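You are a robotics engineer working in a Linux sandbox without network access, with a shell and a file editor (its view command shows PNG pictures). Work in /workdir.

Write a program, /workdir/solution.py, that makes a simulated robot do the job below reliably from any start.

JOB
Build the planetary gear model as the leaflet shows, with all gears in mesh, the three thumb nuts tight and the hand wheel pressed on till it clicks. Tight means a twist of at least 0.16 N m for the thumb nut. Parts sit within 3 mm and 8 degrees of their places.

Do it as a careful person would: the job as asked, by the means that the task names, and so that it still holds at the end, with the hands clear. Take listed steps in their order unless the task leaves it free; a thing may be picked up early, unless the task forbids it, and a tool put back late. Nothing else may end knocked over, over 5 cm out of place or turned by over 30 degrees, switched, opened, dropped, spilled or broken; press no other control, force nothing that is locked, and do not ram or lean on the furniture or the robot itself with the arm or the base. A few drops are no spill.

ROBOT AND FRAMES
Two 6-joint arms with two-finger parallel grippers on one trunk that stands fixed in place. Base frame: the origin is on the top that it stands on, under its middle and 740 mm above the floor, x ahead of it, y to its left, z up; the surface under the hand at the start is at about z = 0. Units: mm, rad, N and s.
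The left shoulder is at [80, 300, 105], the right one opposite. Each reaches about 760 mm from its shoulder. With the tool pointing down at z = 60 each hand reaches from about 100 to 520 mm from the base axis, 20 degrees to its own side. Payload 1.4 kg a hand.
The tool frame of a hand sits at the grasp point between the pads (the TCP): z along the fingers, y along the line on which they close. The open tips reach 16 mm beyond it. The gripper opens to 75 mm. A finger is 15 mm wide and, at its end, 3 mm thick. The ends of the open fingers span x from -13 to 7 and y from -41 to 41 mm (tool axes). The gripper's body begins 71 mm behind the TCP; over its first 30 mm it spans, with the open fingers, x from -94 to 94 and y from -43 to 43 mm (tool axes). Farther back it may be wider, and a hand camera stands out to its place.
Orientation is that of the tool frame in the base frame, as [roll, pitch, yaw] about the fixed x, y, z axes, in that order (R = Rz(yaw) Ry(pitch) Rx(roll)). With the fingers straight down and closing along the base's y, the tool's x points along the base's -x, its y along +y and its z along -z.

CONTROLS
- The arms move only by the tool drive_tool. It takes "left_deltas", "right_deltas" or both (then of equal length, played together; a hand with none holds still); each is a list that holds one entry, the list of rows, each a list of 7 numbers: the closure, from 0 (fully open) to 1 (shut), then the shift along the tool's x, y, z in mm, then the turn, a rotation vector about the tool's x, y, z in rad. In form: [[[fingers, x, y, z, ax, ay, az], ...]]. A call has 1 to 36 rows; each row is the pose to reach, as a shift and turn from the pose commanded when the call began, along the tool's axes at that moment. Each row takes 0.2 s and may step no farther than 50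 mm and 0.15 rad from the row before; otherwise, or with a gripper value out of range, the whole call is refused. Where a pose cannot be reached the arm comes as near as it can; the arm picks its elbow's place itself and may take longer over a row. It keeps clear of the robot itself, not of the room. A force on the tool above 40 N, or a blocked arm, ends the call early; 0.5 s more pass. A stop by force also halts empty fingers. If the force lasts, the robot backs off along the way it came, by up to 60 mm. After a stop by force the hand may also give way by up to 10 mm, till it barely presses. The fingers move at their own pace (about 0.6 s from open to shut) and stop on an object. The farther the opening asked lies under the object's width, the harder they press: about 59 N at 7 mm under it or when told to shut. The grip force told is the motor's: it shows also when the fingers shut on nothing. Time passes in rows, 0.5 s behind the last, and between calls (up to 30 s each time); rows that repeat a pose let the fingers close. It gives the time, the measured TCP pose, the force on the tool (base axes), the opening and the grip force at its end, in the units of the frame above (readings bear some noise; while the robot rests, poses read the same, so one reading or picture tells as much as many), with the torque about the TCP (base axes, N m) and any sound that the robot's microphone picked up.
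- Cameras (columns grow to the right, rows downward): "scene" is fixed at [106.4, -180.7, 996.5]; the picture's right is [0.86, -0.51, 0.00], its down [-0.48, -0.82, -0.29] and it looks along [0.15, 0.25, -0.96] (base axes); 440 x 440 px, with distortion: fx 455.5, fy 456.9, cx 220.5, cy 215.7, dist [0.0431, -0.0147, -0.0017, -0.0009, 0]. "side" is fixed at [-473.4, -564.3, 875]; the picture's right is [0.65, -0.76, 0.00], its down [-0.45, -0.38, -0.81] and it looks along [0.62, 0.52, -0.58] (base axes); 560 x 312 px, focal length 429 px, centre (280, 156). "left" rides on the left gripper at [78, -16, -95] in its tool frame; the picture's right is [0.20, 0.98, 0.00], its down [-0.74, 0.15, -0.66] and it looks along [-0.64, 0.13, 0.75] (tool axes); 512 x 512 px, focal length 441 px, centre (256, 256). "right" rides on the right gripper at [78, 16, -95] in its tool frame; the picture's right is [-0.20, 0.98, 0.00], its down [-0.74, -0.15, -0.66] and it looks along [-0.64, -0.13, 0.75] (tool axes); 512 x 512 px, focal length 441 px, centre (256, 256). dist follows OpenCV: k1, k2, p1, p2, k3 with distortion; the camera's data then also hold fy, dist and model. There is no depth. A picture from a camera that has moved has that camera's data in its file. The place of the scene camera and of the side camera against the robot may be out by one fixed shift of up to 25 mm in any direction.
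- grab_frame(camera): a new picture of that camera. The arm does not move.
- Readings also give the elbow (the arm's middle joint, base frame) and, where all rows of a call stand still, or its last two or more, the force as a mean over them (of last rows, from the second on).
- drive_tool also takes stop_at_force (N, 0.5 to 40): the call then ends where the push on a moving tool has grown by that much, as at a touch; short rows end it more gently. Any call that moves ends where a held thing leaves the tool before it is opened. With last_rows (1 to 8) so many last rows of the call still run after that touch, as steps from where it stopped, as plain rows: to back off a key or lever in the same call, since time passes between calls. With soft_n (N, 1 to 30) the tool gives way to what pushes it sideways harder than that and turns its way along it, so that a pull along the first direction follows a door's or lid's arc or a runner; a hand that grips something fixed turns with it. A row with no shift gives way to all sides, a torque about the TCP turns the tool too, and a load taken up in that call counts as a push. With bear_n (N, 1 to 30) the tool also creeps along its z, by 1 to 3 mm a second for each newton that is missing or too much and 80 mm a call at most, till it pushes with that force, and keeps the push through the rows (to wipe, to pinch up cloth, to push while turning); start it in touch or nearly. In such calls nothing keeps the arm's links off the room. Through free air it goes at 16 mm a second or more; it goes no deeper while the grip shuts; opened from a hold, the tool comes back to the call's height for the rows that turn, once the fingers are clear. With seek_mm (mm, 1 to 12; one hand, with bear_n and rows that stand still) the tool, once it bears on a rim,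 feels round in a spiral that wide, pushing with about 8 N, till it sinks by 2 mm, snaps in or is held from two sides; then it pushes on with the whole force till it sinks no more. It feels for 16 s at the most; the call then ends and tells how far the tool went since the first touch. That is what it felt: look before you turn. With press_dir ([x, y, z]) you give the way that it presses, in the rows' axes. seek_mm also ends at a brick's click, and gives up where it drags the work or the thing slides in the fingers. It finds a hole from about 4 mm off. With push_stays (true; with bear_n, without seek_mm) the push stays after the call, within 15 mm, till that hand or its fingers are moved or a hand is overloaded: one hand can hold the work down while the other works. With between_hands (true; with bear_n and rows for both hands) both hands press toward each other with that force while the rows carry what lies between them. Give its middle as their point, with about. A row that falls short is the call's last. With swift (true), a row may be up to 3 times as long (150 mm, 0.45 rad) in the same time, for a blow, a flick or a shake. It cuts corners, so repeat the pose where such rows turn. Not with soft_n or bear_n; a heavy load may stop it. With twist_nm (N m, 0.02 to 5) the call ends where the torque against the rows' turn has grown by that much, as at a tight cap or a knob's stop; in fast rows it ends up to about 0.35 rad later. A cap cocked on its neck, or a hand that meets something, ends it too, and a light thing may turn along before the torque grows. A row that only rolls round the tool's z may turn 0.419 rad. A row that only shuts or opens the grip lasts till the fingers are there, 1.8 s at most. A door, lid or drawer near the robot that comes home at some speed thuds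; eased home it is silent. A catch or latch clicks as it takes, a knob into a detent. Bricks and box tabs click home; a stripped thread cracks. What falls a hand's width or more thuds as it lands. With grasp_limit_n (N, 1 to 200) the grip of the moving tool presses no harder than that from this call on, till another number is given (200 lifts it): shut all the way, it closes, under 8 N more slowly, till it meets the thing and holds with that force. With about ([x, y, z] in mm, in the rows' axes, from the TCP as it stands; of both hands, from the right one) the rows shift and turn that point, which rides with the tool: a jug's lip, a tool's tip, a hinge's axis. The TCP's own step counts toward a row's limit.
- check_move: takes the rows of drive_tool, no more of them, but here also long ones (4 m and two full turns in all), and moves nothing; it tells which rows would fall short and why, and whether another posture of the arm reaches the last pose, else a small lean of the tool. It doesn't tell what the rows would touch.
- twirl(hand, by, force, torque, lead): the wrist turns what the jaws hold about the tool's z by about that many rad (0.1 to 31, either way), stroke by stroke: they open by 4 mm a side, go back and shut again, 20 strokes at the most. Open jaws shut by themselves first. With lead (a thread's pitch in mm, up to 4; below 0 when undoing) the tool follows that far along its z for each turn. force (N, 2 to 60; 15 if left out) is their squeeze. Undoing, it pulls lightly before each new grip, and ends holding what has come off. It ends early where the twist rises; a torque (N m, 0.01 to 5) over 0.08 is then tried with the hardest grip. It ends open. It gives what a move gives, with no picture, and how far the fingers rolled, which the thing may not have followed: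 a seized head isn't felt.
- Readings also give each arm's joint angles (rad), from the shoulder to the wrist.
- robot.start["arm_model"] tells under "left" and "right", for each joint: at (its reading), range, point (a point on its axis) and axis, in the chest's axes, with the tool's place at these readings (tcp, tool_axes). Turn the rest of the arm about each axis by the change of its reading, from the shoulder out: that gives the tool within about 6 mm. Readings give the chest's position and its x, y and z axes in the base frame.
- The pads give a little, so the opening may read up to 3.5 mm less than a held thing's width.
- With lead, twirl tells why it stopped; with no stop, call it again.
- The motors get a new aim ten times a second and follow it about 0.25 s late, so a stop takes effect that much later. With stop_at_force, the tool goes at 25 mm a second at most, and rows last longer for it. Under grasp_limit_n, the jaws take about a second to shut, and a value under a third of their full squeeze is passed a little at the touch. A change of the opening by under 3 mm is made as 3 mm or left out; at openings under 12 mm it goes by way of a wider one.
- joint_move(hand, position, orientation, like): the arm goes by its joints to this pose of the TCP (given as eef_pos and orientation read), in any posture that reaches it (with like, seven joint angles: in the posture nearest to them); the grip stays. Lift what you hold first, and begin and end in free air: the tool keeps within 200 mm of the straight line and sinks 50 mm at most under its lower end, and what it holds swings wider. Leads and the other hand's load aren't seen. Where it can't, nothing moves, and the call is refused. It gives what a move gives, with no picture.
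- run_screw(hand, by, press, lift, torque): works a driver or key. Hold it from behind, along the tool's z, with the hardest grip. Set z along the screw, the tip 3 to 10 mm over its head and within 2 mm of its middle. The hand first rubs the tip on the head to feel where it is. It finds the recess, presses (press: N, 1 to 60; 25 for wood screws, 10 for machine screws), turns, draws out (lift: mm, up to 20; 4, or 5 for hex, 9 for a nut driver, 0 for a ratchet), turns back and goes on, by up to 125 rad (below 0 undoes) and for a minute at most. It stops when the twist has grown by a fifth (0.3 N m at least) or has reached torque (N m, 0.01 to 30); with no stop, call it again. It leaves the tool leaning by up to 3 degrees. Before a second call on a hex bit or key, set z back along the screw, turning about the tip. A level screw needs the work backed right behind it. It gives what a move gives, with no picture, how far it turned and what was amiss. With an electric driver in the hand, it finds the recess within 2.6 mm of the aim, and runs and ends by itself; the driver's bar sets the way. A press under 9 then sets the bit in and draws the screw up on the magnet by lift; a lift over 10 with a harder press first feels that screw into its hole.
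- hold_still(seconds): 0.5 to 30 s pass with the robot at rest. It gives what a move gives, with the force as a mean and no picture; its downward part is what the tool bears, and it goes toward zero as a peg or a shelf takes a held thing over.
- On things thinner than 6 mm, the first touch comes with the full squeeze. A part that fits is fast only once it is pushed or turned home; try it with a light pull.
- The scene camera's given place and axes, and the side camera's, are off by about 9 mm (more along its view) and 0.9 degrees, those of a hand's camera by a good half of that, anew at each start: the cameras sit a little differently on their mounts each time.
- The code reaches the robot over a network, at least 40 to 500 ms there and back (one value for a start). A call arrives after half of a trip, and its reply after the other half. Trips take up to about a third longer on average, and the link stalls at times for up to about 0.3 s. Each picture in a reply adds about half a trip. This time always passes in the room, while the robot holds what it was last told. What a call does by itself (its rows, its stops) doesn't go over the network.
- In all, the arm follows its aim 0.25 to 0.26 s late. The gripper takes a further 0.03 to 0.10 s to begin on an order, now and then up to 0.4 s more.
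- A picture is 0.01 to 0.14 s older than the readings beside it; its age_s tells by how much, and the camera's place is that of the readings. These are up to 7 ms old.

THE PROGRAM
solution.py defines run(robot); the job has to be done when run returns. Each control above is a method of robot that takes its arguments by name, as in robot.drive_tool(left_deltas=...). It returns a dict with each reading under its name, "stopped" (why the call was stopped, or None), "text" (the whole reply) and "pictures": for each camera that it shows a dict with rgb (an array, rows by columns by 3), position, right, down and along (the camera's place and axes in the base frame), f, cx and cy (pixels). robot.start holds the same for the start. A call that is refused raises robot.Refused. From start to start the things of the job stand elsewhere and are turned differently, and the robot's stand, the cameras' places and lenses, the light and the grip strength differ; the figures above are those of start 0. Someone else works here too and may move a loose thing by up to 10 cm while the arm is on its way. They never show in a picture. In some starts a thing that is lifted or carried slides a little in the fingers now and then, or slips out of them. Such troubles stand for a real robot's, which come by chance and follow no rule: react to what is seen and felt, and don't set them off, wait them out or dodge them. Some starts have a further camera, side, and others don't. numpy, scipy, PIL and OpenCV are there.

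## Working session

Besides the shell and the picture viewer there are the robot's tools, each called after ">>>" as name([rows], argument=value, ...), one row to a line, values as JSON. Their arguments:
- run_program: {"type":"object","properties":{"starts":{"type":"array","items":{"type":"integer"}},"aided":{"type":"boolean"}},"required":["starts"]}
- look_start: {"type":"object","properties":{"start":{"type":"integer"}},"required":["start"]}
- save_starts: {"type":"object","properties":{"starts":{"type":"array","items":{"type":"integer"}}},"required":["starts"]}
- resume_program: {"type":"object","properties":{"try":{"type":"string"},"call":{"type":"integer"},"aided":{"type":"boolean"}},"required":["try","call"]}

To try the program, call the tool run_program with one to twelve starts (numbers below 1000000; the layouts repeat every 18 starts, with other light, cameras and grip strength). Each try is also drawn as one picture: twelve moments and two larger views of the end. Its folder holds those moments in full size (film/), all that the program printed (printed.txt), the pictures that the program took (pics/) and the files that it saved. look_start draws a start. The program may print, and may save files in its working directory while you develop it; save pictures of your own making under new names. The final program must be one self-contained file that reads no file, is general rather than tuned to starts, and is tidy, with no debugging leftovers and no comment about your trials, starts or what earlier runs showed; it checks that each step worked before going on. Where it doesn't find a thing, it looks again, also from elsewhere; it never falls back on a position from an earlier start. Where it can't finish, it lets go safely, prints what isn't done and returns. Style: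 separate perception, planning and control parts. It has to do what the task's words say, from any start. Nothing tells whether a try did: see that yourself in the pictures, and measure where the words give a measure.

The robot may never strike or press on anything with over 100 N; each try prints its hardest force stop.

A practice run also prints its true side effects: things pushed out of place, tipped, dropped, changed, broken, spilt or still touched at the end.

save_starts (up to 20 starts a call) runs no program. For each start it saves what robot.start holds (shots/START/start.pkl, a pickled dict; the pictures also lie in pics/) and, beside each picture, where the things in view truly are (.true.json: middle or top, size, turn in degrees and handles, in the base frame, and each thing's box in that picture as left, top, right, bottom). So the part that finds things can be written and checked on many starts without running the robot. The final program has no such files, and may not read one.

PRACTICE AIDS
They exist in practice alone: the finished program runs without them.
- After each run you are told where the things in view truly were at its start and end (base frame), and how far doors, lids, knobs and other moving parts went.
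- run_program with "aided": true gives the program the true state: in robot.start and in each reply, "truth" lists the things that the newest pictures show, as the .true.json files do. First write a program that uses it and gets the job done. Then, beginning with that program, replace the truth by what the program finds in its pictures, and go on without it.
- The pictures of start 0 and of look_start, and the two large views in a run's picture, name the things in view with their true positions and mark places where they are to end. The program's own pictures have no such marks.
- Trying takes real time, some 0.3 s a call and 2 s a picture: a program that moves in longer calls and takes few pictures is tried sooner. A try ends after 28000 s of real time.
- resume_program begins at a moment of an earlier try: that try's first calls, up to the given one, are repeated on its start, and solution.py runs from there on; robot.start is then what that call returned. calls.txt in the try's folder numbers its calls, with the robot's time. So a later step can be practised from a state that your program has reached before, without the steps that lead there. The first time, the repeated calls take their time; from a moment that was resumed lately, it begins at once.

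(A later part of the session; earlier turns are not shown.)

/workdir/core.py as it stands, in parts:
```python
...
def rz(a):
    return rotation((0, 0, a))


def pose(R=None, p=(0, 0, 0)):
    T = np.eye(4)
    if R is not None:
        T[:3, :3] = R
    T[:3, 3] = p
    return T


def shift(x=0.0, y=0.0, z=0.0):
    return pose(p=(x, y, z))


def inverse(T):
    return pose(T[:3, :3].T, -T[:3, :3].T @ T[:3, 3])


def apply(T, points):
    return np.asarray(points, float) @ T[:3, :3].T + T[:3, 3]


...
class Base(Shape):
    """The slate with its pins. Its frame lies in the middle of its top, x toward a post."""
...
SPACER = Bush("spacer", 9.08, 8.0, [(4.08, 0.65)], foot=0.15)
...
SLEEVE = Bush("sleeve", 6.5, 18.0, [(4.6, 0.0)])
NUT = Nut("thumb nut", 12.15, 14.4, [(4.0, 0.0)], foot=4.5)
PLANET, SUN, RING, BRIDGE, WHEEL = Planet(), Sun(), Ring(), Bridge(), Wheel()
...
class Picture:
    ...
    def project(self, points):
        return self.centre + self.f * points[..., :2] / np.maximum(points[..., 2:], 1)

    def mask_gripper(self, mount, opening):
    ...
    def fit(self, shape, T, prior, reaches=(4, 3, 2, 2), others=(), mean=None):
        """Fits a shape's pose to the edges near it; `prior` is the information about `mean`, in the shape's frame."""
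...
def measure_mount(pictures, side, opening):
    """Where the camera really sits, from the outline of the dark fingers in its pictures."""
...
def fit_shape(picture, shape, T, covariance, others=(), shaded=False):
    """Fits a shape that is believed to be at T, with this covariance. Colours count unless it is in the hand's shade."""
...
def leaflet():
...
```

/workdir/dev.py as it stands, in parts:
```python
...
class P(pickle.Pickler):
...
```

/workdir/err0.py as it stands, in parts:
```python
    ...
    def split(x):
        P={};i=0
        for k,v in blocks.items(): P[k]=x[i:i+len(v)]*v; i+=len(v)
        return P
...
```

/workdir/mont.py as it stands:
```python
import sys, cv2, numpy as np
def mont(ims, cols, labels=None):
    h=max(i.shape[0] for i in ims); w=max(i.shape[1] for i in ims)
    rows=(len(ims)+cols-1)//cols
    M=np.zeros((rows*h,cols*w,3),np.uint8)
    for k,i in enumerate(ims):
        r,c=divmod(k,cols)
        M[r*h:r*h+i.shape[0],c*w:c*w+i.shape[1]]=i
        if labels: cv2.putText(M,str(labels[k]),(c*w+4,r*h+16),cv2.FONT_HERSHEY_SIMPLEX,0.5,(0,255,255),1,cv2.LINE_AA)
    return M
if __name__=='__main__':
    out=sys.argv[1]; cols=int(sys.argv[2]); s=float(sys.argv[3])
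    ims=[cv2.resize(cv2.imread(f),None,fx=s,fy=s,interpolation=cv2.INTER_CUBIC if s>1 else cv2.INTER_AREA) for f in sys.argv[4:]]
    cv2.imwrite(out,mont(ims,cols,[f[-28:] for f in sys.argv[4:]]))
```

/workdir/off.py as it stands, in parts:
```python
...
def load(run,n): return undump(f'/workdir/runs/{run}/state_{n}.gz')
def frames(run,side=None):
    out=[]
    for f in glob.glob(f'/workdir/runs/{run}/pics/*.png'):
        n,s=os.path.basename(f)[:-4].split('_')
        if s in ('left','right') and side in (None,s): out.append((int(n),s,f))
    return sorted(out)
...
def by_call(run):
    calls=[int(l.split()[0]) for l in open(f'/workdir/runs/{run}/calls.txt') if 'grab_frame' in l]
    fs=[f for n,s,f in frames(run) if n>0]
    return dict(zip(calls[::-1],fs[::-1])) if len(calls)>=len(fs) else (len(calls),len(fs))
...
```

>>> run_program(starts=[162,163,164,165,166,167,168,169,170,171])

```text
start 162: the program ran to its end; ended at 1681 s after 941 calls; force stops 0; side effects: none; picture: runs/052_start162/film.png
truly, at the start (base frame, mm): slate gear base middle [330.0, 148.0, 38.0], turned -83.0 degrees; gear spacer middle [280.0, -5.0, 10.0], turned -90.0 degrees; gear spacer middle [280.0, -65.0, 10.0], turned -90.0 degrees; gear spacer middle [280.0, -125.0, 10.0], turned -90.0 degrees; gear spacer middle [280.0, -185.0, 10.0], turned -90.0 degrees; planet bearing middle [338.0, -5.0, 18.0], turned -90.0 degrees; planet gear middle [293.0, 529.0, 10.0], turned -148.0 degrees; pillar sleeve middle [396.0, -5.0, 15.0], turned -90.0 degrees; planet bearing middle [338.0, -65.0, 18.0], turned -90.0 degrees; planet gear middle [292.0, 421.0, 12.0], turned -90.0 degrees; pillar sleeve middle [396.0, -65.0, 15.0], turned -90.0 degrees;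 planet bearing middle [338.0, -125.0, 18.0], turned -90.0 degrees; planet gear middle [292.0, 349.0, 12.0], turned -90.0 degrees; pillar sleeve middle [396.0, -125.0, 15.0], turned -90.0 degrees; sun gear middle [220.0, 368.0, 26.0], turned -123.0 degrees; ring gear middle [420.0, 443.0, 16.0], turned -90.0 degrees
truly, at the end (base frame, mm): slate gear base middle [330.0, 148.0, 38.0], turned -83.0 degrees; gear spacer middle [330.0, 148.0, 29.0], turned -8.0 degrees; gear spacer middle [365.0, 153.0, 29.0], turned -8.0 degrees; gear spacer middle [308.0, 177.0, 29.0], turned 37.0 degrees; gear spacer middle [316.0, 115.0, 29.0], turned -23.0 degrees; planet bearing middle [365.0, 153.0, 36.0], turned -38.0 degrees; planet gear middle [316.0, 115.0, 39.0], turned -99.0 degrees; pillar sleeve middle [366.0, 153.0, 49.0], turned 22.0 degrees; planet bearing middle [308.0, 177.0, 36.0], turned 52.0 degrees; planet gear middle [308.0, 177.0, 39.0], turned -161.0 degrees; pillar sleeve middle [308.0, 177.0, 49.0], turned 67.0 degrees; planet bearing middle [316.0, 115.0, 36.0], turned -53.0 degrees; planet gear middle [365.0, 153.0, 39.0], turned -130.0 degrees; pillar sleeve middle [316.0, 115.0, 49.0], turned -53.0 degrees; sun gear middle [330.0, 149.0, 56.0], turned 99.0 degrees; ring gear middle [331.0, 148.0, 35.0], turned -133.0 degrees
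The gear model is built.

start 163: the program ran to its end; ended at 1472 s after 954 calls; force stops 0; side effects: none; picture: runs/052_start163/film.png
truly, at the start (base frame, mm): slate gear base middle [321.0, 35.0, 38.0], turned -86.0 degrees; gear spacer middle [280.0, -105.0, 10.0], turned -90.0 degrees; gear spacer middle [280.0, -165.0, 10.0], turned -90.0 degrees; gear spacer middle [280.0, -225.0, 10.0], turned -90.0 degrees; gear spacer middle [203.0, -327.0, 4.0], turned 108.0 degrees; planet bearing middle [338.0, -105.0, 18.0], turned -90.0 degrees; planet gear middle [292.0, 393.0, 12.0], turned -90.0 degrees; pillar sleeve middle [396.0, -105.0, 15.0], turned -90.0 degrees; planet bearing middle [338.0, -165.0, 18.0], turned -90.0 degrees; planet gear middle [292.0, 321.0, 12.0], turned -90.0 degrees; pillar sleeve middle [396.0, -165.0, 15.0], turned -90.0 degrees; planet bearing middle [338.0, -225.0, 18.0], turned -90.0 degrees; planet gear middle [341.0, 237.0, 12.0], turned 166.0 degrees; pillar sleeve middle [396.0, -225.0, 15.0], turned -90.0 degrees; sun gear middle [137.0, 191.0, 23.0], turned 41.0 degrees; ring gear middle [420.0, 343.0, 16.0], turned -90.0 degrees
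truly, at the end (base frame, mm): slate gear base middle [321.0, 36.0, 38.0], turned -86.0 degrees; gear spacer middle [357.0, 38.0, 29.0], turned -57.0 degrees; gear spacer middle [322.0, 36.0, 29.0], turned -41.0 degrees; gear spacer middle [301.0, 66.0, 29.0], turned -41.0 degrees; planet bearing middle [357.0, 38.0, 36.0], turned -86.0 degrees; planet gear middle [306.0, 3.0, 39.0], turned -131.0 degrees; pillar sleeve middle [306.0, 4.0, 49.0], turned -41.0 degrees; planet bearing middle [301.0, 66.0, 36.0], turned -56.0 degrees; planet gear middle [301.0, 66.0, 39.0], turned -100.0 degrees; pillar sleeve middle [301.0, 65.0, 49.0], turned -40.0 degrees; planet bearing middle [306.0, 3.0, 36.0], turned 19.0 degrees; planet gear middle [357.0, 38.0, 39.0], turned 169.0 degrees; pillar sleeve middle [357.0, 38.0, 49.0], turned -40.0 degrees; sun gear middle [321.0, 36.0, 56.0], turned 94.0 degrees; ring gear middle [322.0, 35.0, 35.0], turned -136.0 degrees; gear bridge middle [330.0, 37.0, 61.0], turned -86.0 degrees
The gear model is built.

start 164: the program ran to its end; ended at 1856 s after 885 calls; force stops 0; side effects: none; picture: runs/052_start164/film.png
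truly, at the start (base frame, mm): slate gear base middle [333.0, 55.0, 38.0], turned -89.0 degrees; gear spacer middle [280.0, -105.0, 10.0], turned -90.0 degrees; gear spacer middle [280.0, -165.0, 10.0], turned -90.0 degrees; gear spacer middle [280.0, -225.0, 10.0], turned -90.0 degrees; gear spacer middle [194.0, -216.0, 4.0], turned 109.0 degrees; planet bearing middle [338.0, -105.0, 18.0], turned -90.0 degrees; planet gear middle [292.0, 393.0, 12.0], turned -90.0 degrees; pillar sleeve middle [347.0, -371.0, 9.0], turned 65.0 degrees; planet bearing middle [338.0, -165.0, 18.0], turned -90.0 degrees; planet gear middle [292.0, 321.0, 12.0], turned -90.0 degrees; pillar sleeve middle [396.0, -165.0, 15.0], turned -90.0 degrees; planet bearing middle [338.0, -225.0, 18.0], turned -90.0 degrees; planet gear middle [361.0, 232.0, 12.0], turned 88.0 degrees; pillar sleeve middle [396.0, -225.0, 15.0], turned -90.0 degrees; sun gear middle [163.0, 220.0, 23.0], turned -45.0 degrees; ring gear middle [423.0, 374.0, 16.0], turned 125.0 degrees
truly, at the end (base frame, mm): slate gear base middle [333.0, 55.0, 38.0], turned -89.0 degrees; gear spacer middle [314.0, 86.0, 29.0], turned -150.0 degrees; planet bearing middle [369.0, 56.0, 36.0], turned 150.0 degrees; planet gear middle [315.0, 24.0, 39.0], turned -135.0 degrees; pillar sleeve middle [369.0, 56.0, 49.0], turned 36.0 degrees; planet bearing middle [315.0, 24.0, 36.0], turned -105.0 degrees; planet gear middle [368.0, 56.0, 39.0], turned -44.0 degrees; pillar sleeve middle [314.0, 86.0, 49.0], turned 165.0 degrees; planet bearing middle [314.0, 86.0, 36.0], turned -150.0 degrees; planet gear middle [314.0, 86.0, 39.0], turned 15.0 degrees; pillar sleeve middle [315.0, 23.0, 49.0], turned -135.0 degrees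; sun gear middle [333.0, 55.0, 56.0], turned -178.0 degrees; ring gear middle [333.0, 56.0, 35.0], turned 71.0 degrees; gear bridge middle [328.0, 48.0, 61.0], turned 151.0 degrees; thumb nut middle [315.0, 24.0, 72.0], turned -116.0 degrees; thumb nut middle [369.0, 56.0, 72.0], turned -6.0 degrees
The gear model is built.

start 165: the program ran to its end; ended at 1344 s after 825 calls; force stops 0; side effects: none; picture: runs/052_start165/film.png
truly, at the start (base frame, mm): slate gear base middle [315.0, 44.0, 38.0], turned -80.0 degrees; gear spacer middle [280.0, -105.0, 10.0], turned -90.0 degrees; gear spacer middle [280.0, -165.0, 10.0], turned -90.0 degrees; gear spacer middle [280.0, -225.0, 10.0], turned -90.0 degrees; gear spacer middle [255.0, -327.0, 10.0], turned -40.0 degrees; planet bearing middle [338.0, -105.0, 18.0], turned -90.0 degrees; planet gear middle [292.0, 393.0, 12.0], turned -90.0 degrees; pillar sleeve middle [396.0, -105.0, 15.0], turned -90.0 degrees; planet bearing middle [338.0, -165.0, 18.0], turned -90.0 degrees; planet gear middle [292.0, 321.0, 12.0], turned -90.0 degrees; pillar sleeve middle [396.0, -165.0, 15.0], turned -90.0 degrees; planet bearing middle [338.0, -225.0, 18.0], turned -90.0 degrees; planet gear middle [369.0, 234.0, 12.0], turned -106.0 degrees; pillar sleeve middle [396.0, -225.0, 15.0], turned -90.0 degrees; sun gear middle [197.0, 223.0, 23.0], turned 90.0 degrees; ring gear middle [420.0, 343.0, 16.0], turned -90.0 degrees
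truly, at the end (base frame, mm): slate gear base middle [315.0, 45.0, 38.0], turned -80.0 degrees; gear spacer middle [315.0, 45.0, 29.0], turned -50.0 degrees; gear spacer middle [350.0, 51.0, 29.0], turned -35.0 degrees; gear spacer middle [292.0, 72.0, 29.0], turned -35.0 degrees; gear spacer middle [302.0, 11.0, 29.0], turned -2.0 degrees; planet bearing middle [350.0, 51.0, 36.0], turned -80.0 degrees; planet gear middle [302.0, 11.0, 39.0], turned -155.0 degrees; pillar sleeve middle [302.0, 11.0, 49.0], turned 160.0 degrees; planet bearing middle [302.0, 11.0, 36.0], turned -110.0 degrees; planet gear middle [350.0, 51.0, 39.0], turned -37.0 degrees; pillar sleeve middle [350.0, 51.0, 49.0], turned -66.0 degrees; planet bearing middle [292.0, 73.0, 36.0], turned -35.0 degrees; planet gear middle [292.0, 72.0, 39.0], turned -156.0 degrees; pillar sleeve middle [292.0, 72.0, 49.0], turned -49.0 degrees; sun gear middle [315.0, 45.0, 56.0], turned -20.0 degrees; ring gear middle [315.0, 45.0, 35.0], turned -131.0 degrees
The gear model is built.

start 166: the program ran to its end; ended at 1838 s after 920 calls; force stops 0; side effects: none; picture: runs/052_start166/film.png
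truly, at the start (base frame, mm): slate gear base middle [314.0, 42.0, 38.0], turned -85.0 degrees; gear spacer middle [369.0, -339.0, 4.0], turned -24.0 degrees; gear spacer middle [280.0, -165.0, 10.0], turned -90.0 degrees; gear spacer middle [280.0, -225.0, 10.0], turned -90.0 degrees; gear spacer middle [283.0, -341.0, 4.0], turned -131.0 degrees; planet bearing middle [338.0, -105.0, 18.0], turned -90.0 degrees; planet gear middle [292.0, 393.0, 12.0], turned -90.0 degrees; pillar sleeve middle [396.0, -105.0, 15.0], turned -90.0 degrees; planet bearing middle [338.0, -165.0, 18.0], turned -90.0 degrees; planet gear middle [292.0, 321.0, 12.0], turned -90.0 degrees; pillar sleeve middle [396.0, -165.0, 15.0], turned -90.0 degrees; planet bearing middle [338.0, -225.0, 18.0], turned -90.0 degrees; planet gear middle [292.0, 249.0, 12.0], turned -90.0 degrees; pillar sleeve middle [396.0, -225.0, 15.0], turned -90.0 degrees; sun gear middle [156.0, 243.0, 23.0], turned 20.0 degrees; ring gear middle [420.0, 343.0, 16.0], turned -90.0 degrees
truly, at the end (base frame, mm): slate gear base middle [314.0, 43.0, 38.0], turned -85.0 degrees; gear spacer middle [299.0, 10.0, 29.0], turned -124.0 degrees; gear spacer middle [314.0, 43.0, 29.0], turned -24.0 degrees; gear spacer middle [350.0, 46.0, 29.0], turned -40.0 degrees; gear spacer middle [294.0, 72.0, 29.0], turned 9.0 degrees; planet bearing middle [350.0, 46.0, 36.0], turned -85.0 degrees; planet gear middle [299.0, 10.0, 39.0], turned -132.0 degrees; pillar sleeve middle [299.0, 10.0, 49.0], turned 169.0 degrees; planet bearing middle [299.0, 10.0, 36.0], turned -100.0 degrees; planet gear middle [293.0, 72.0, 39.0], turned -161.0 degrees; pillar sleeve middle [350.0, 46.0, 49.0], turned -43.0 degrees; planet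 bearing middle [293.0, 72.0, 36.0], turned -40.0 degrees; planet gear middle [350.0, 46.0, 39.0], turned -102.0 degrees; pillar sleeve middle [294.0, 72.0, 49.0], turned -52.0 degrees; sun gear middle [314.0, 43.0, 56.0], turned 36.0 degrees; ring gear middle [313.0, 43.0, 35.0], turned -126.0 degrees
The gear model is built.

start 167: the program ran to its end; ended at 1427 s after 854 calls; force stops 0; side effects: none; picture: runs/052_start167/film.png
truly, at the start (base frame, mm): slate gear base middle [324.0, 37.0, 38.0], turned -90.0 degrees; gear spacer middle [280.0, -105.0, 10.0], turned -90.0 degrees; gear spacer middle [280.0, -165.0, 10.0], turned -90.0 degrees; gear spacer middle [280.0, -225.0, 10.0], turned -90.0 degrees; gear spacer middle [280.0, -285.0, 10.0], turned -90.0 degrees; planet bearing middle [338.0, -105.0, 18.0], turned -90.0 degrees; planet gear middle [292.0, 393.0, 12.0], turned -90.0 degrees; pillar sleeve middle [396.0, -105.0, 15.0], turned -90.0 degrees; planet bearing middle [338.0, -165.0, 18.0], turned -90.0 degrees; planet gear middle [292.0, 321.0, 12.0], turned -90.0 degrees; pillar sleeve middle [396.0, -165.0, 15.0], turned -90.0 degrees; planet bearing middle [338.0, -225.0, 18.0], turned -90.0 degrees; planet gear middle [292.0, 249.0, 12.0], turned -90.0 degrees; pillar sleeve middle [396.0, -225.0, 15.0], turned -90.0 degrees; sun gear middle [151.0, 302.0, 23.0], turned 6.0 degrees; ring gear middle [420.0, 343.0, 16.0], turned -90.0 degrees
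truly, at the end (base frame, mm): slate gear base middle [324.0, 38.0, 38.0], turned -89.0 degrees; gear spacer middle [305.0, 69.0, 29.0], turned 30.0 degrees; gear spacer middle [306.0, 7.0, 29.0], turned 180.0 degrees; gear spacer middle [324.0, 37.0, 29.0], turned -16.0 degrees; gear spacer middle [359.0, 38.0, 29.0], turned -15.0 degrees; planet bearing middle [360.0, 38.0, 36.0], turned -90.0 degrees; planet gear middle [306.0, 6.0, 39.0], turned -18.0 degrees; pillar sleeve middle [306.0, 69.0, 49.0], turned -75.0 degrees; planet bearing middle [306.0, 69.0, 36.0], turned -45.0 degrees; planet gear middle [306.0, 69.0, 39.0], turned -168.0 degrees; pillar sleeve middle [360.0, 38.0, 49.0], turned -76.0 degrees; planet bearing middle [306.0, 6.0, 36.0], turned 16.0 degrees; planet gear middle [360.0, 38.0, 39.0], turned -107.0 degrees; pillar sleeve middle [306.0, 7.0, 49.0], turned 15.0 degrees; sun gear middle [324.0, 37.0, 56.0], turned 34.0 degrees; ring gear middle [324.0, 38.0, 35.0], turned 159.0 degrees
The gear model is built.

start 168: the program ran to its end; ended at 1904 s after 1050 calls; force stops 0; side effects: none; picture: runs/052_start168/film.png
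truly, at the start (base frame, mm): slate gear base middle [320.0, 42.0, 38.0], turned -91.0 degrees; gear spacer middle [280.0, -105.0, 10.0], turned -90.0 degrees; gear spacer middle [280.0, -165.0, 10.0], turned -90.0 degrees; gear spacer middle [280.0, -225.0, 10.0], turned -90.0 degrees; gear spacer middle [205.0, -337.0, 4.0], turned -47.0 degrees; planet bearing middle [338.0, -105.0, 18.0], turned -90.0 degrees; planet gear middle [292.0, 393.0, 12.0], turned -90.0 degrees; pillar sleeve middle [396.0, -105.0, 15.0], turned -90.0 degrees; planet bearing middle [338.0, -165.0, 18.0], turned -90.0 degrees; planet gear middle [292.0, 321.0, 12.0], turned -90.0 degrees; pillar sleeve middle [396.0, -165.0, 15.0], turned -90.0 degrees; planet bearing middle [338.0, -225.0, 18.0], turned -90.0 degrees; planet gear middle [292.0, 249.0, 12.0], turned -90.0 degrees; pillar sleeve middle [396.0, -225.0, 15.0], turned -90.0 degrees; sun gear middle [197.0, 293.0, 23.0], turned -19.0 degrees; ring gear middle [420.0, 343.0, 16.0], turned -90.0 degrees
truly, at the end (base frame, mm): slate gear base middle [321.0, 42.0, 38.0], turned -91.0 degrees; gear spacer middle [356.0, 41.0, 29.0], turned -60.0 degrees; gear spacer middle [303.0, 74.0, 29.0], turned -60.0 degrees; gear spacer middle [320.0, 42.0, 29.0], turned -31.0 degrees; gear spacer middle [302.0, 11.0, 29.0], turned 165.0 degrees; planet bearing middle [357.0, 42.0, 36.0], turned -90.0 degrees; planet gear middle [303.0, 11.0, 39.0], turned -136.0 degrees; pillar sleeve middle [356.0, 41.0, 49.0], turned -105.0 degrees; planet bearing middle [302.0, 11.0, 36.0], turned -60.0 degrees; planet gear middle [303.0, 74.0, 39.0], turned -108.0 degrees; pillar sleeve middle [302.0, 11.0, 49.0], turned 144.0 degrees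; planet bearing middle [303.0, 73.0, 36.0], turned -30.0 degrees; planet gear middle [356.0, 41.0, 39.0], turned -108.0 degrees; pillar sleeve middle [303.0, 73.0, 49.0], turned -46.0 degrees; sun gear middle [320.0, 42.0, 56.0], turned -30.0 degrees; ring gear middle [322.0, 42.0, 35.0], turned -141.0 degrees
sleeve on post 1: the sleeve has slipped from the fingers
sleeve on post 3: the sleeve is not where it was seen
sleeve on post 3: the sleeve is not where it was seen
The gear model is built.

start 169: the program ran to its end; ended at 1456 s after 885 calls; force stops 0; side effects: none; picture: runs/052_start169/film.png
truly, at the start (base frame, mm): slate gear base middle [261.0, 139.0, 38.0], turned -89.0 degrees; gear spacer middle [286.0, -227.0, 10.0], turned 63.0 degrees; gear spacer middle [230.0, -65.0, 10.0], turned -90.0 degrees; gear spacer middle [230.0, -125.0, 10.0], turned -90.0 degrees; gear spacer middle [242.0, -227.0, 10.0], turned -168.0 degrees; planet bearing middle [288.0, -5.0, 18.0], turned -90.0 degrees; planet gear middle [244.0, 492.0, 12.0], turned -89.0 degrees; pillar sleeve middle [346.0, -5.0, 15.0], turned -90.0 degrees; planet bearing middle [288.0, -65.0, 18.0], turned -90.0 degrees; planet gear middle [244.0, 420.0, 12.0], turned -89.0 degrees; pillar sleeve middle [346.0, -65.0, 15.0], turned -90.0 degrees; planet bearing middle [288.0, -125.0, 18.0], turned -90.0 degrees; planet gear middle [245.0, 348.0, 12.0], turned -89.0 degrees; pillar sleeve middle [346.0, -125.0, 15.0], turned -90.0 degrees; sun gear middle [245.0, 276.0, 29.0], turned -89.0 degrees; ring gear middle [372.0, 443.0, 16.0], turned -89.0 degrees
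truly, at the end (base frame, mm): slate gear base middle [261.0, 141.0, 38.0], turned -89.0 degrees; gear spacer middle [242.0, 171.0, 29.0], turned -131.0 degrees; gear spacer middle [261.0, 140.0, 29.0], turned 0.0 degrees; gear spacer middle [297.0, 141.0, 29.0], turned 60.0 degrees; planet bearing middle [296.0, 141.0, 36.0], turned -15.0 degrees; planet gear middle [244.0, 109.0, 39.0], turned -162.0 degrees; pillar sleeve middle [297.0, 141.0, 49.0], turned 0.0 degrees; planet bearing middle [242.0, 171.0, 36.0], turned 30.0 degrees; planet gear middle [242.0, 172.0, 39.0], turned -134.0 degrees; pillar sleeve middle [243.0, 171.0, 49.0], turned 58.0 degrees; planet bearing middle [243.0, 109.0, 36.0], turned -45.0 degrees; planet gear middle [296.0, 141.0, 39.0], turned -164.0 degrees; pillar sleeve middle [244.0, 109.0, 49.0], turned 14.0 degrees; sun gear middle [261.0, 141.0, 56.0], turned -119.0 degrees; ring gear middle [262.0, 140.0, 35.0], turned 142.0 degrees; gear bridge middle [270.0, 141.0, 61.0], turned -89.0 degrees
The gear model is built.

start 170: the program ran to its end; ended at 1771 s after 1040 calls; force stops 0; side effects: none; picture: runs/052_start170/film.png
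truly, at the start (base frame, mm): slate gear base middle [333.0, -54.0, 38.0], turned -81.0 degrees; gear spacer middle [280.0, -205.0, 10.0], turned -90.0 degrees; gear spacer middle [280.0, -265.0, 10.0], turned -90.0 degrees; gear spacer middle [280.0, -325.0, 10.0], turned -90.0 degrees; gear spacer middle [193.0, -377.0, 4.0], turned -37.0 degrees; planet bearing middle [338.0, -205.0, 18.0], turned -90.0 degrees; planet gear middle [292.0, 293.0, 12.0], turned -90.0 degrees; pillar sleeve middle [396.0, -205.0, 15.0], turned -90.0 degrees; planet bearing middle [338.0, -265.0, 18.0], turned -90.0 degrees; planet gear middle [292.0, 221.0, 12.0], turned -90.0 degrees; pillar sleeve middle [396.0, -265.0, 15.0], turned -90.0 degrees; planet bearing middle [338.0, -325.0, 18.0], turned -90.0 degrees; planet gear middle [292.0, 149.0, 12.0], turned -90.0 degrees; pillar sleeve middle [396.0, -325.0, 15.0], turned -90.0 degrees; sun gear middle [129.0, 120.0, 23.0], turned -84.0 degrees; ring gear middle [420.0, 243.0, 16.0], turned -90.0 degrees
truly, at the end (base frame, mm): slate gear base middle [333.0, -54.0, 38.0], turned -81.0 degrees; gear spacer middle [333.0, -54.0, 29.0], turned -79.0 degrees; planet bearing middle [369.0, -48.0, 36.0], turned 24.0 degrees; planet gear middle [320.0, -88.0, 39.0], turned 171.0 degrees; pillar sleeve middle [310.0, -26.0, 49.0], turned -97.0 degrees; planet bearing middle [310.0, -26.0, 36.0], turned -96.0 degrees; planet gear middle [310.0, -26.0, 39.0], turned -102.0 degrees; planet bearing middle [320.0, -88.0, 36.0], turned -82.0 degrees; planet gear middle [369.0, -48.0, 39.0], turned 169.0 degrees; pillar sleeve middle [321.0, -87.0, 49.0], turned -81.0 degrees; sun gear middle [333.0, -54.0, 56.0], turned -135.0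 degrees; ring gear middle [334.0, -54.0, 35.0], turned -122.0 degrees; gear bridge middle [342.0, -52.0, 61.0], turned -81.0 degrees; thumb nut middle [368.0, -48.0, 72.0], turned -151.0 degrees; thumb nut middle [320.0, -88.0, 72.0], turned 94.0 degrees; thumb nut middle [310.0, -26.0, 72.0], turned 27.0 degrees
spacer on post 3: no spacer is within reach
planet gear on post 1: the left hand has met something
The gear model is built.

start 171: the program ran to its end; ended at 1545 s after 936 calls; force stops 0; side effects: none; picture: runs/052_start171/film.png
truly, at the start (base frame, mm): slate gear base middle [330.0, 145.0, 38.0], turned -89.0 degrees; gear spacer middle [280.0, -5.0, 10.0], turned -90.0 degrees; gear spacer middle [280.0, -65.0, 10.0], turned -90.0 degrees; gear spacer middle [280.0, -125.0, 10.0], turned -90.0 degrees; gear spacer middle [171.0, -177.0, 4.0], turned -13.0 degrees; planet bearing middle [338.0, -5.0, 18.0], turned -90.0 degrees; planet gear middle [296.0, 493.0, 12.0], turned -90.0 degrees; pillar sleeve middle [396.0, -5.0, 15.0], turned -90.0 degrees; planet bearing middle [338.0, -65.0, 18.0], turned -90.0 degrees; planet gear middle [370.0, 336.0, 12.0], turned -123.0 degrees; pillar sleeve middle [396.0, -65.0, 15.0], turned -90.0 degrees; planet bearing middle [338.0, -125.0, 18.0], turned -90.0 degrees; planet gear middle [295.0, 349.0, 12.0], turned -90.0 degrees; pillar sleeve middle [396.0, -125.0, 15.0], turned -90.0 degrees; sun gear middle [184.0, 424.0, 23.0], turned -34.0 degrees; ring gear middle [424.0, 442.0, 16.0], turned -90.0 degrees
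truly, at the end (base frame, mm): slate gear base middle [330.0, 145.0, 38.0], turned -89.0 degrees; planet bearing middle [366.0, 146.0, 36.0], turned -43.0 degrees; planet gear middle [314.0, 114.0, 39.0], turned -165.0 degrees; planet bearing middle [311.0, 176.0, 36.0], turned 33.0 degrees; planet gear middle [312.0, 176.0, 39.0], turned 163.0 degrees; pillar sleeve middle [311.0, 176.0, 49.0], turned 69.0 degrees; planet bearing middle [313.0, 114.0, 36.0], turned -42.0 degrees; planet gear middle [366.0, 146.0, 39.0], turned -74.0 degrees; pillar sleeve middle [313.0, 114.0, 49.0], turned -42.0 degrees; sun gear middle [330.0, 145.0, 56.0], turned -117.0 degrees; ring gear middle [331.0, 146.0, 35.0], turned -139.0 degrees; gear bridge middle [340.0, 146.0, 61.0], turned -89.0 degrees; thumb nut middle [366.0, 146.0, 72.0], turned 115.0 degrees; thumb nut middle [312.0, 176.0, 72.0], turned -98.0 degrees; thumb nut middle [313.0, 114.0, 72.0], turned 78.0 degrees; hand wheel middle [330.0, 145.0, 88.0], turned 3.0 degrees
spacer on post 3: the spacer is not where it was seen
thumb nut on post 2: the thumb nut has slipped from the fingers
The gear model is built.
```

```bash
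cd /workdir; ls runs/052_start162 runs/052_start162/film; for d in runs/052_*; do echo "== $d"; cat $d/printed.txt; cmp $d/solution.py solution.py; done; head -30 runs/052_start162/calls.txt | cut -c1-200; tail -12 runs/052_start162/calls.txt | cut -c1-200
```

```text
runs/052_start162:
calls.txt
film
film.png
pics
printed.txt
solution.py

runs/052_start162/film:
00_0s.png
01_47s.png
02_82s.png
03_168s.png
04_273s.png
05_419s.png
06_576s.png
07_789s.png
08_977s.png
09_1203s.png
10_1407s.png
11_1681s.png
== runs/052_start162
The gear model is built.
== runs/052_start163
The gear model is built.
== runs/052_start164
The gear model is built.
== runs/052_start165
The gear model is built.
== runs/052_start166
The gear model is built.
== runs/052_start167
The gear model is built.
== runs/052_start168
sleeve on post 1: the sleeve has slipped from the fingers
sleeve on post 3: the sleeve is not where it was seen
sleeve on post 3: the sleeve is not where it was seen
The gear model is built.
== runs/052_start169
The gear model is built.
== runs/052_start170
spacer on post 3: no spacer is within reach
planet gear on post 1: the left hand has met something
The gear model is built.
== runs/052_start171
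spacer on post 3: the spacer is not where it was seen
thumb nut on post 2: the thumb nut has slipped from the fingers
The gear model is built.
1 1.6 s drive_tool
2 3.0 s drive_tool
3 3.2 s grab_frame
4 5.1 s drive_tool
5 5.3 s grab_frame
6 7.4 s drive_tool
7 7.7 s grab_frame
8 9.2 s drive_tool
9 9.4 s grab_frame
10 10.5 s drive_tool
11 10.8 s grab_frame
12 12.7 s drive_tool
13 12.9 s grab_frame
14 15.7 s drive_tool
15 15.9 s grab_frame
16 20.3 s drive_tool
17 20.5 s grab_frame
18 22.6 s drive_tool
19 22.9 s grab_frame
20 25.6 s drive_tool
21 25.9 s grab_frame
22 27.8 s drive_tool
23 28.1 s grab_frame
24 30.0 s drive_tool
25 30.2 s grab_frame
26 31.9 s drive_tool
27 32.2 s grab_frame
28 33.9 s drive_tool
29 34.2 s grab_frame
30 35.6 s drive_tool
930 1664.9 s drive_tool
931 1665.2 s grab_frame
932 1666.9 s drive_tool
933 1667.2 s grab_frame
934 1669.1 s drive_tool
935 1669.3 s grab_frame
936 1673.2 s drive_tool
937 1675.5 s drive_tool
938 1676.6 s drive_tool
939 1678.1 s drive_tool
940 1678.4 s grab_frame
941 1681.4 s drive_tool
```

View /workdir/runs/052_start162/film.png

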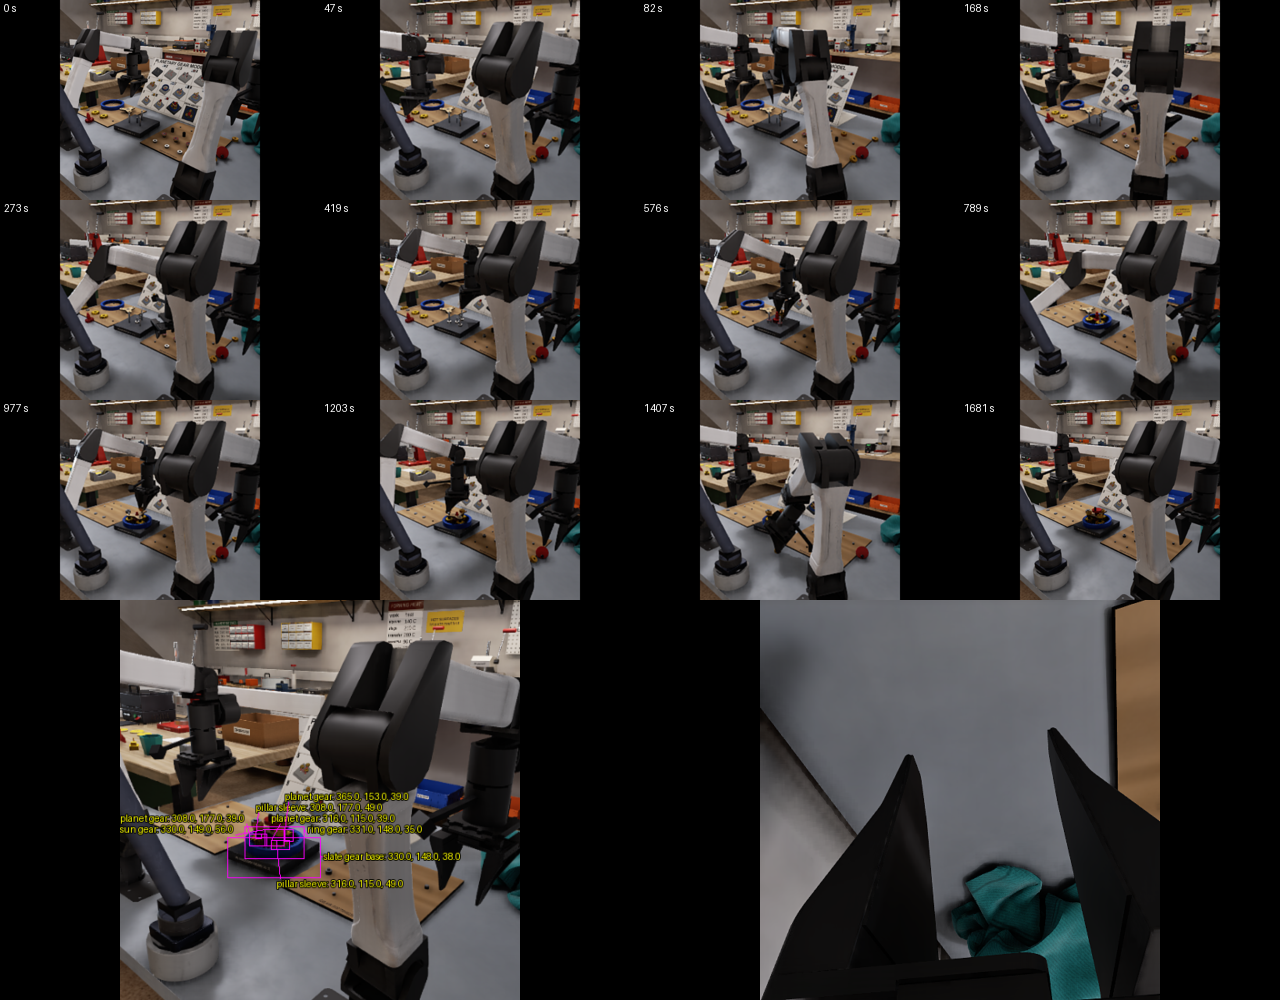

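```bash
cd /workdir && cat > o45.py <<'EOF'
from off import *
from mont import mont
B={162:(330,148,-83),163:(321,36,-86),164:(333,55,-89),165:(315,45,-80),166:(314,43,-85),167:(324,38,-89),168:(321,42,-91),169:(261,141,-89),170:(333,-54,-81),171:(330,145,-89)}
ims=[];labs=[]
for s,(x,y,t) in B.items():
    run='052_start%d'%s; n,side,f=frames(run)[-1]
    fr={k:np.array(v) if isinstance(v,list) else v for k,v in json.load(open(f[:-3]+'json')).items()}; fr['rgb']=cv2.imread(f)[:,:,::-1].copy()
    p=Picture(fr); p.mask_gripper(measure_mount([p],side,52),52)
    m=Base(); m.mounted=[(st.shape,shift(*st.at)) for st in leaflet() if st.shape in (SPACER,RING,SLEEVE,BRIDGE)]
    tops=[(st.shape,shift(*st.at)) for st in leaflet() if st.shape in (NUT,WHEEL)]
    T0=inverse(p.reported)@pose(rz(np.radians(t+90)),(x,y,25)); best=None
    for d in itertools.product((-14,0,14),(-14,0,14),(-10,0,10)):
        T=T0@shift(*d); fit=fit_shape(p,m,T,np.diag([8,8,8,.04,.04,.04])**2,[(a,T@b) for a,b in tops])
        best=fit if best is None or fit.score>best.score else best
    for _ in range(2): best=fit_shape(p,m,best.pose,np.diag([2,2,2,.02,.02,.02])**2,[(a,best.pose@b) for a,b in tops])
    out=[];items=[]
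    for k,(shape,seat) in enumerate(tops):
        others=[(m,best.pose)]+[(a,best.pose@b) for j,(a,b) in enumerate(tops) if j!=k]
        g=max((fit_shape(p,shape,best.pose@shift(z=z)@seat,np.diag([.3,.3,1.5,.01,.01,.01])**2,others,shaded=True) for z in (0,2,4,6)),key=lambda g:g.score)
        out.append('%s %+.1f (%.2f)'%(shape.name[-5:],(inverse(best.pose)@g.pose)[2,3]-seat[2,3],g.score)); items.append((shape,g.pose))
    print(s,side,'base %.2f'%best.score,*out,flush=True)
    c=p.project(apply(best.pose,np.array([0,0,40.]))).astype(int); im=np.pad(np.uint8(255*(p.rgb[:,:,::-1]/255.)**.75),((200,200),(200,200),(0,0)))[c[1]+20:c[1]+380,c[0]+20:c[0]+380][::-1,::-1].copy()
    ims.append(im); labs.append(str(s))
cv2.imwrite('view/a.png',mont(ims,5,labs))
EOF
timeout 500 python3 o45.py
```

```text
162 left base 0.37 b nut +0.4 (0.67) b nut +1.5 (0.52) b nut +0.8 (0.64) wheel +0.2 (0.70)
163 right base 0.39 b nut +0.3 (0.70) b nut +0.8 (0.70) b nut +1.2 (0.50) wheel +0.2 (0.81)
164 right base 0.42 b nut +0.3 (0.64) b nut +1.0 (0.65) b nut +1.9 (0.46) wheel +1.0 (0.69)
165 right base 0.43 b nut +0.4 (0.65) b nut +0.8 (0.71) b nut +1.7 (0.58) wheel +0.4 (0.74)
166 right base 0.34 b nut -0.1 (0.66) b nut +0.9 (0.68) b nut +1.6 (0.56) wheel +0.3 (0.68)
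167 right base 0.40 b nut -0.0 (0.62) b nut +0.9 (0.69) b nut +0.3 (0.61) wheel -0.0 (0.72)
168 right base 0.39 b nut +0.1 (0.66) b nut +0.8 (0.71) b nut +1.3 (0.55) wheel +0.1 (0.72)
169 right base 0.41 b nut +0.3 (0.73) b nut +0.4 (0.70) b nut +1.1 (0.70) wheel +0.5 (0.76)
170 right base 0.49 b nut +0.4 (0.66) b nut +0.7 (0.73) b nut +1.5 (0.63) wheel +0.6 (0.80)
171 left base 0.38 b nut +0.7 (0.65) b nut +2.1 (0.62) b nut +1.4 (0.63) wheel +1.0 (0.76)
```

View /workdir/view/a.png

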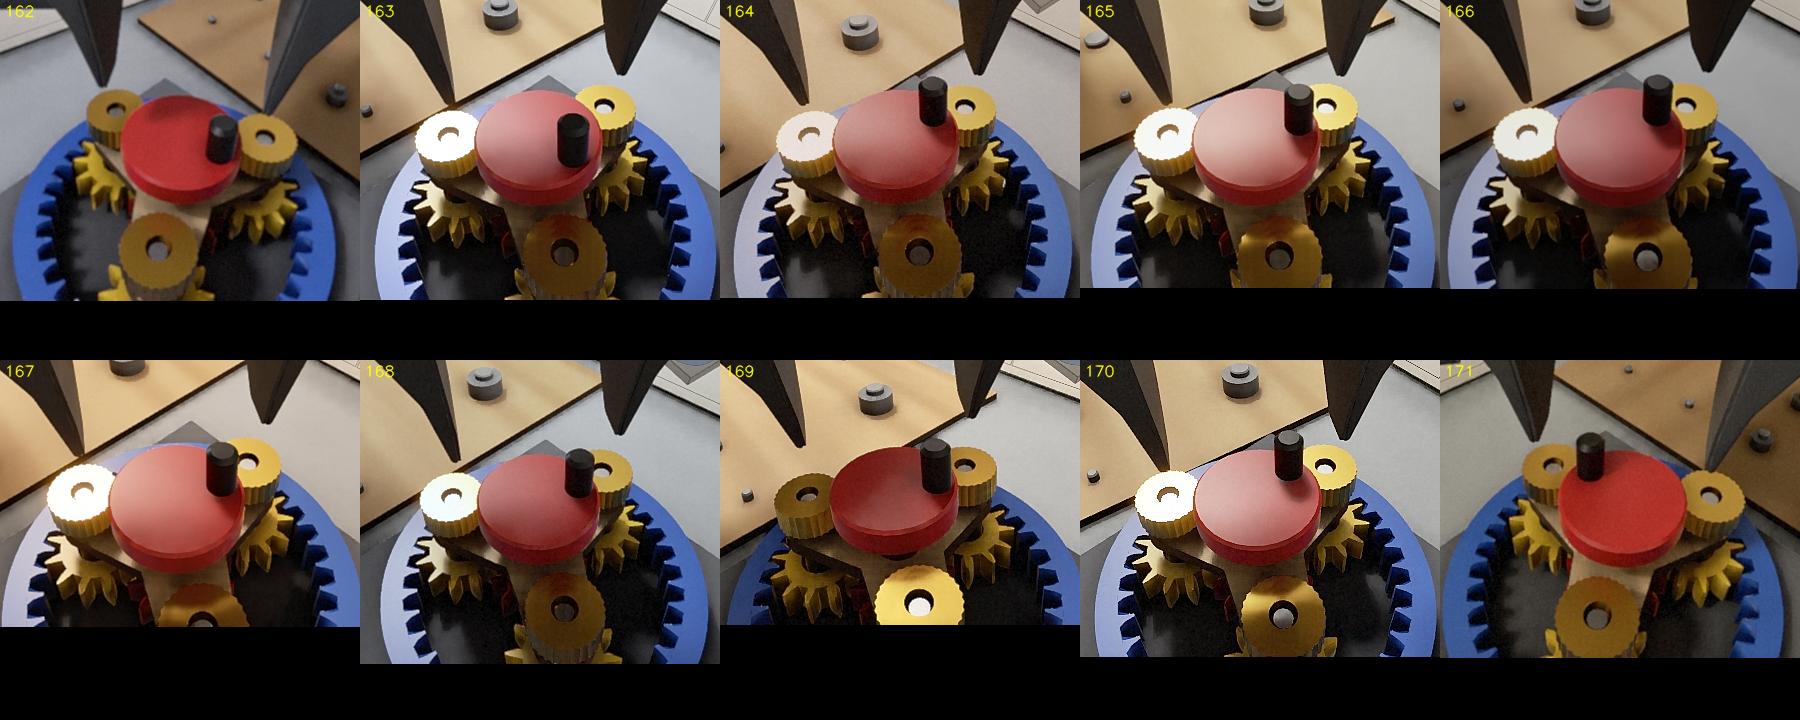

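```bash
cd /workdir && cat > o46.py <<'EOF'
from off import *
from mont import mont
ims=[];labs=[]
for s in (168,170,171):
    run='052_start%d'%s; P=by_call(run)
    H=[int(l.split()[0]) for l in open(f'runs/{run}/calls.txt') if 'hold_still' in l]
    H=[h for h in H if h-1 not in H]; print(s,H,[l.strip() for l in open(f'runs/{run}/calls.txt') if int(l.split()[0]) in H])
    for h in H:
        for c in [c for c in sorted(P) if c<h][-2:]+[c for c in sorted(P) if c>h][:3]:
            im=cv2.imread(P[c]); ims.append(cv2.resize(np.uint8(255*(im/255.)**.75)[::-1,::-1].copy(),(300,300),interpolation=cv2.INTER_AREA)); labs.append('%d c%d %s'%(s,c,'before' if c<h else 'after'))
cv2.imwrite('view/a.png',mont(ims,5,labs))
EOF
python3 o46.py
```

```text
168 [469, 547, 611] ['469 788.8 s hold_still', '547 919.3 s hold_still', '611 1029.4 s hold_still']
170 [222, 368, 370] ['222 357.4 s hold_still', '368 598.2 s hold_still', '370 601.2 s hold_still']
171 [206, 679] ['206 315.4 s hold_still', '679 1059.8 s hold_still']
```

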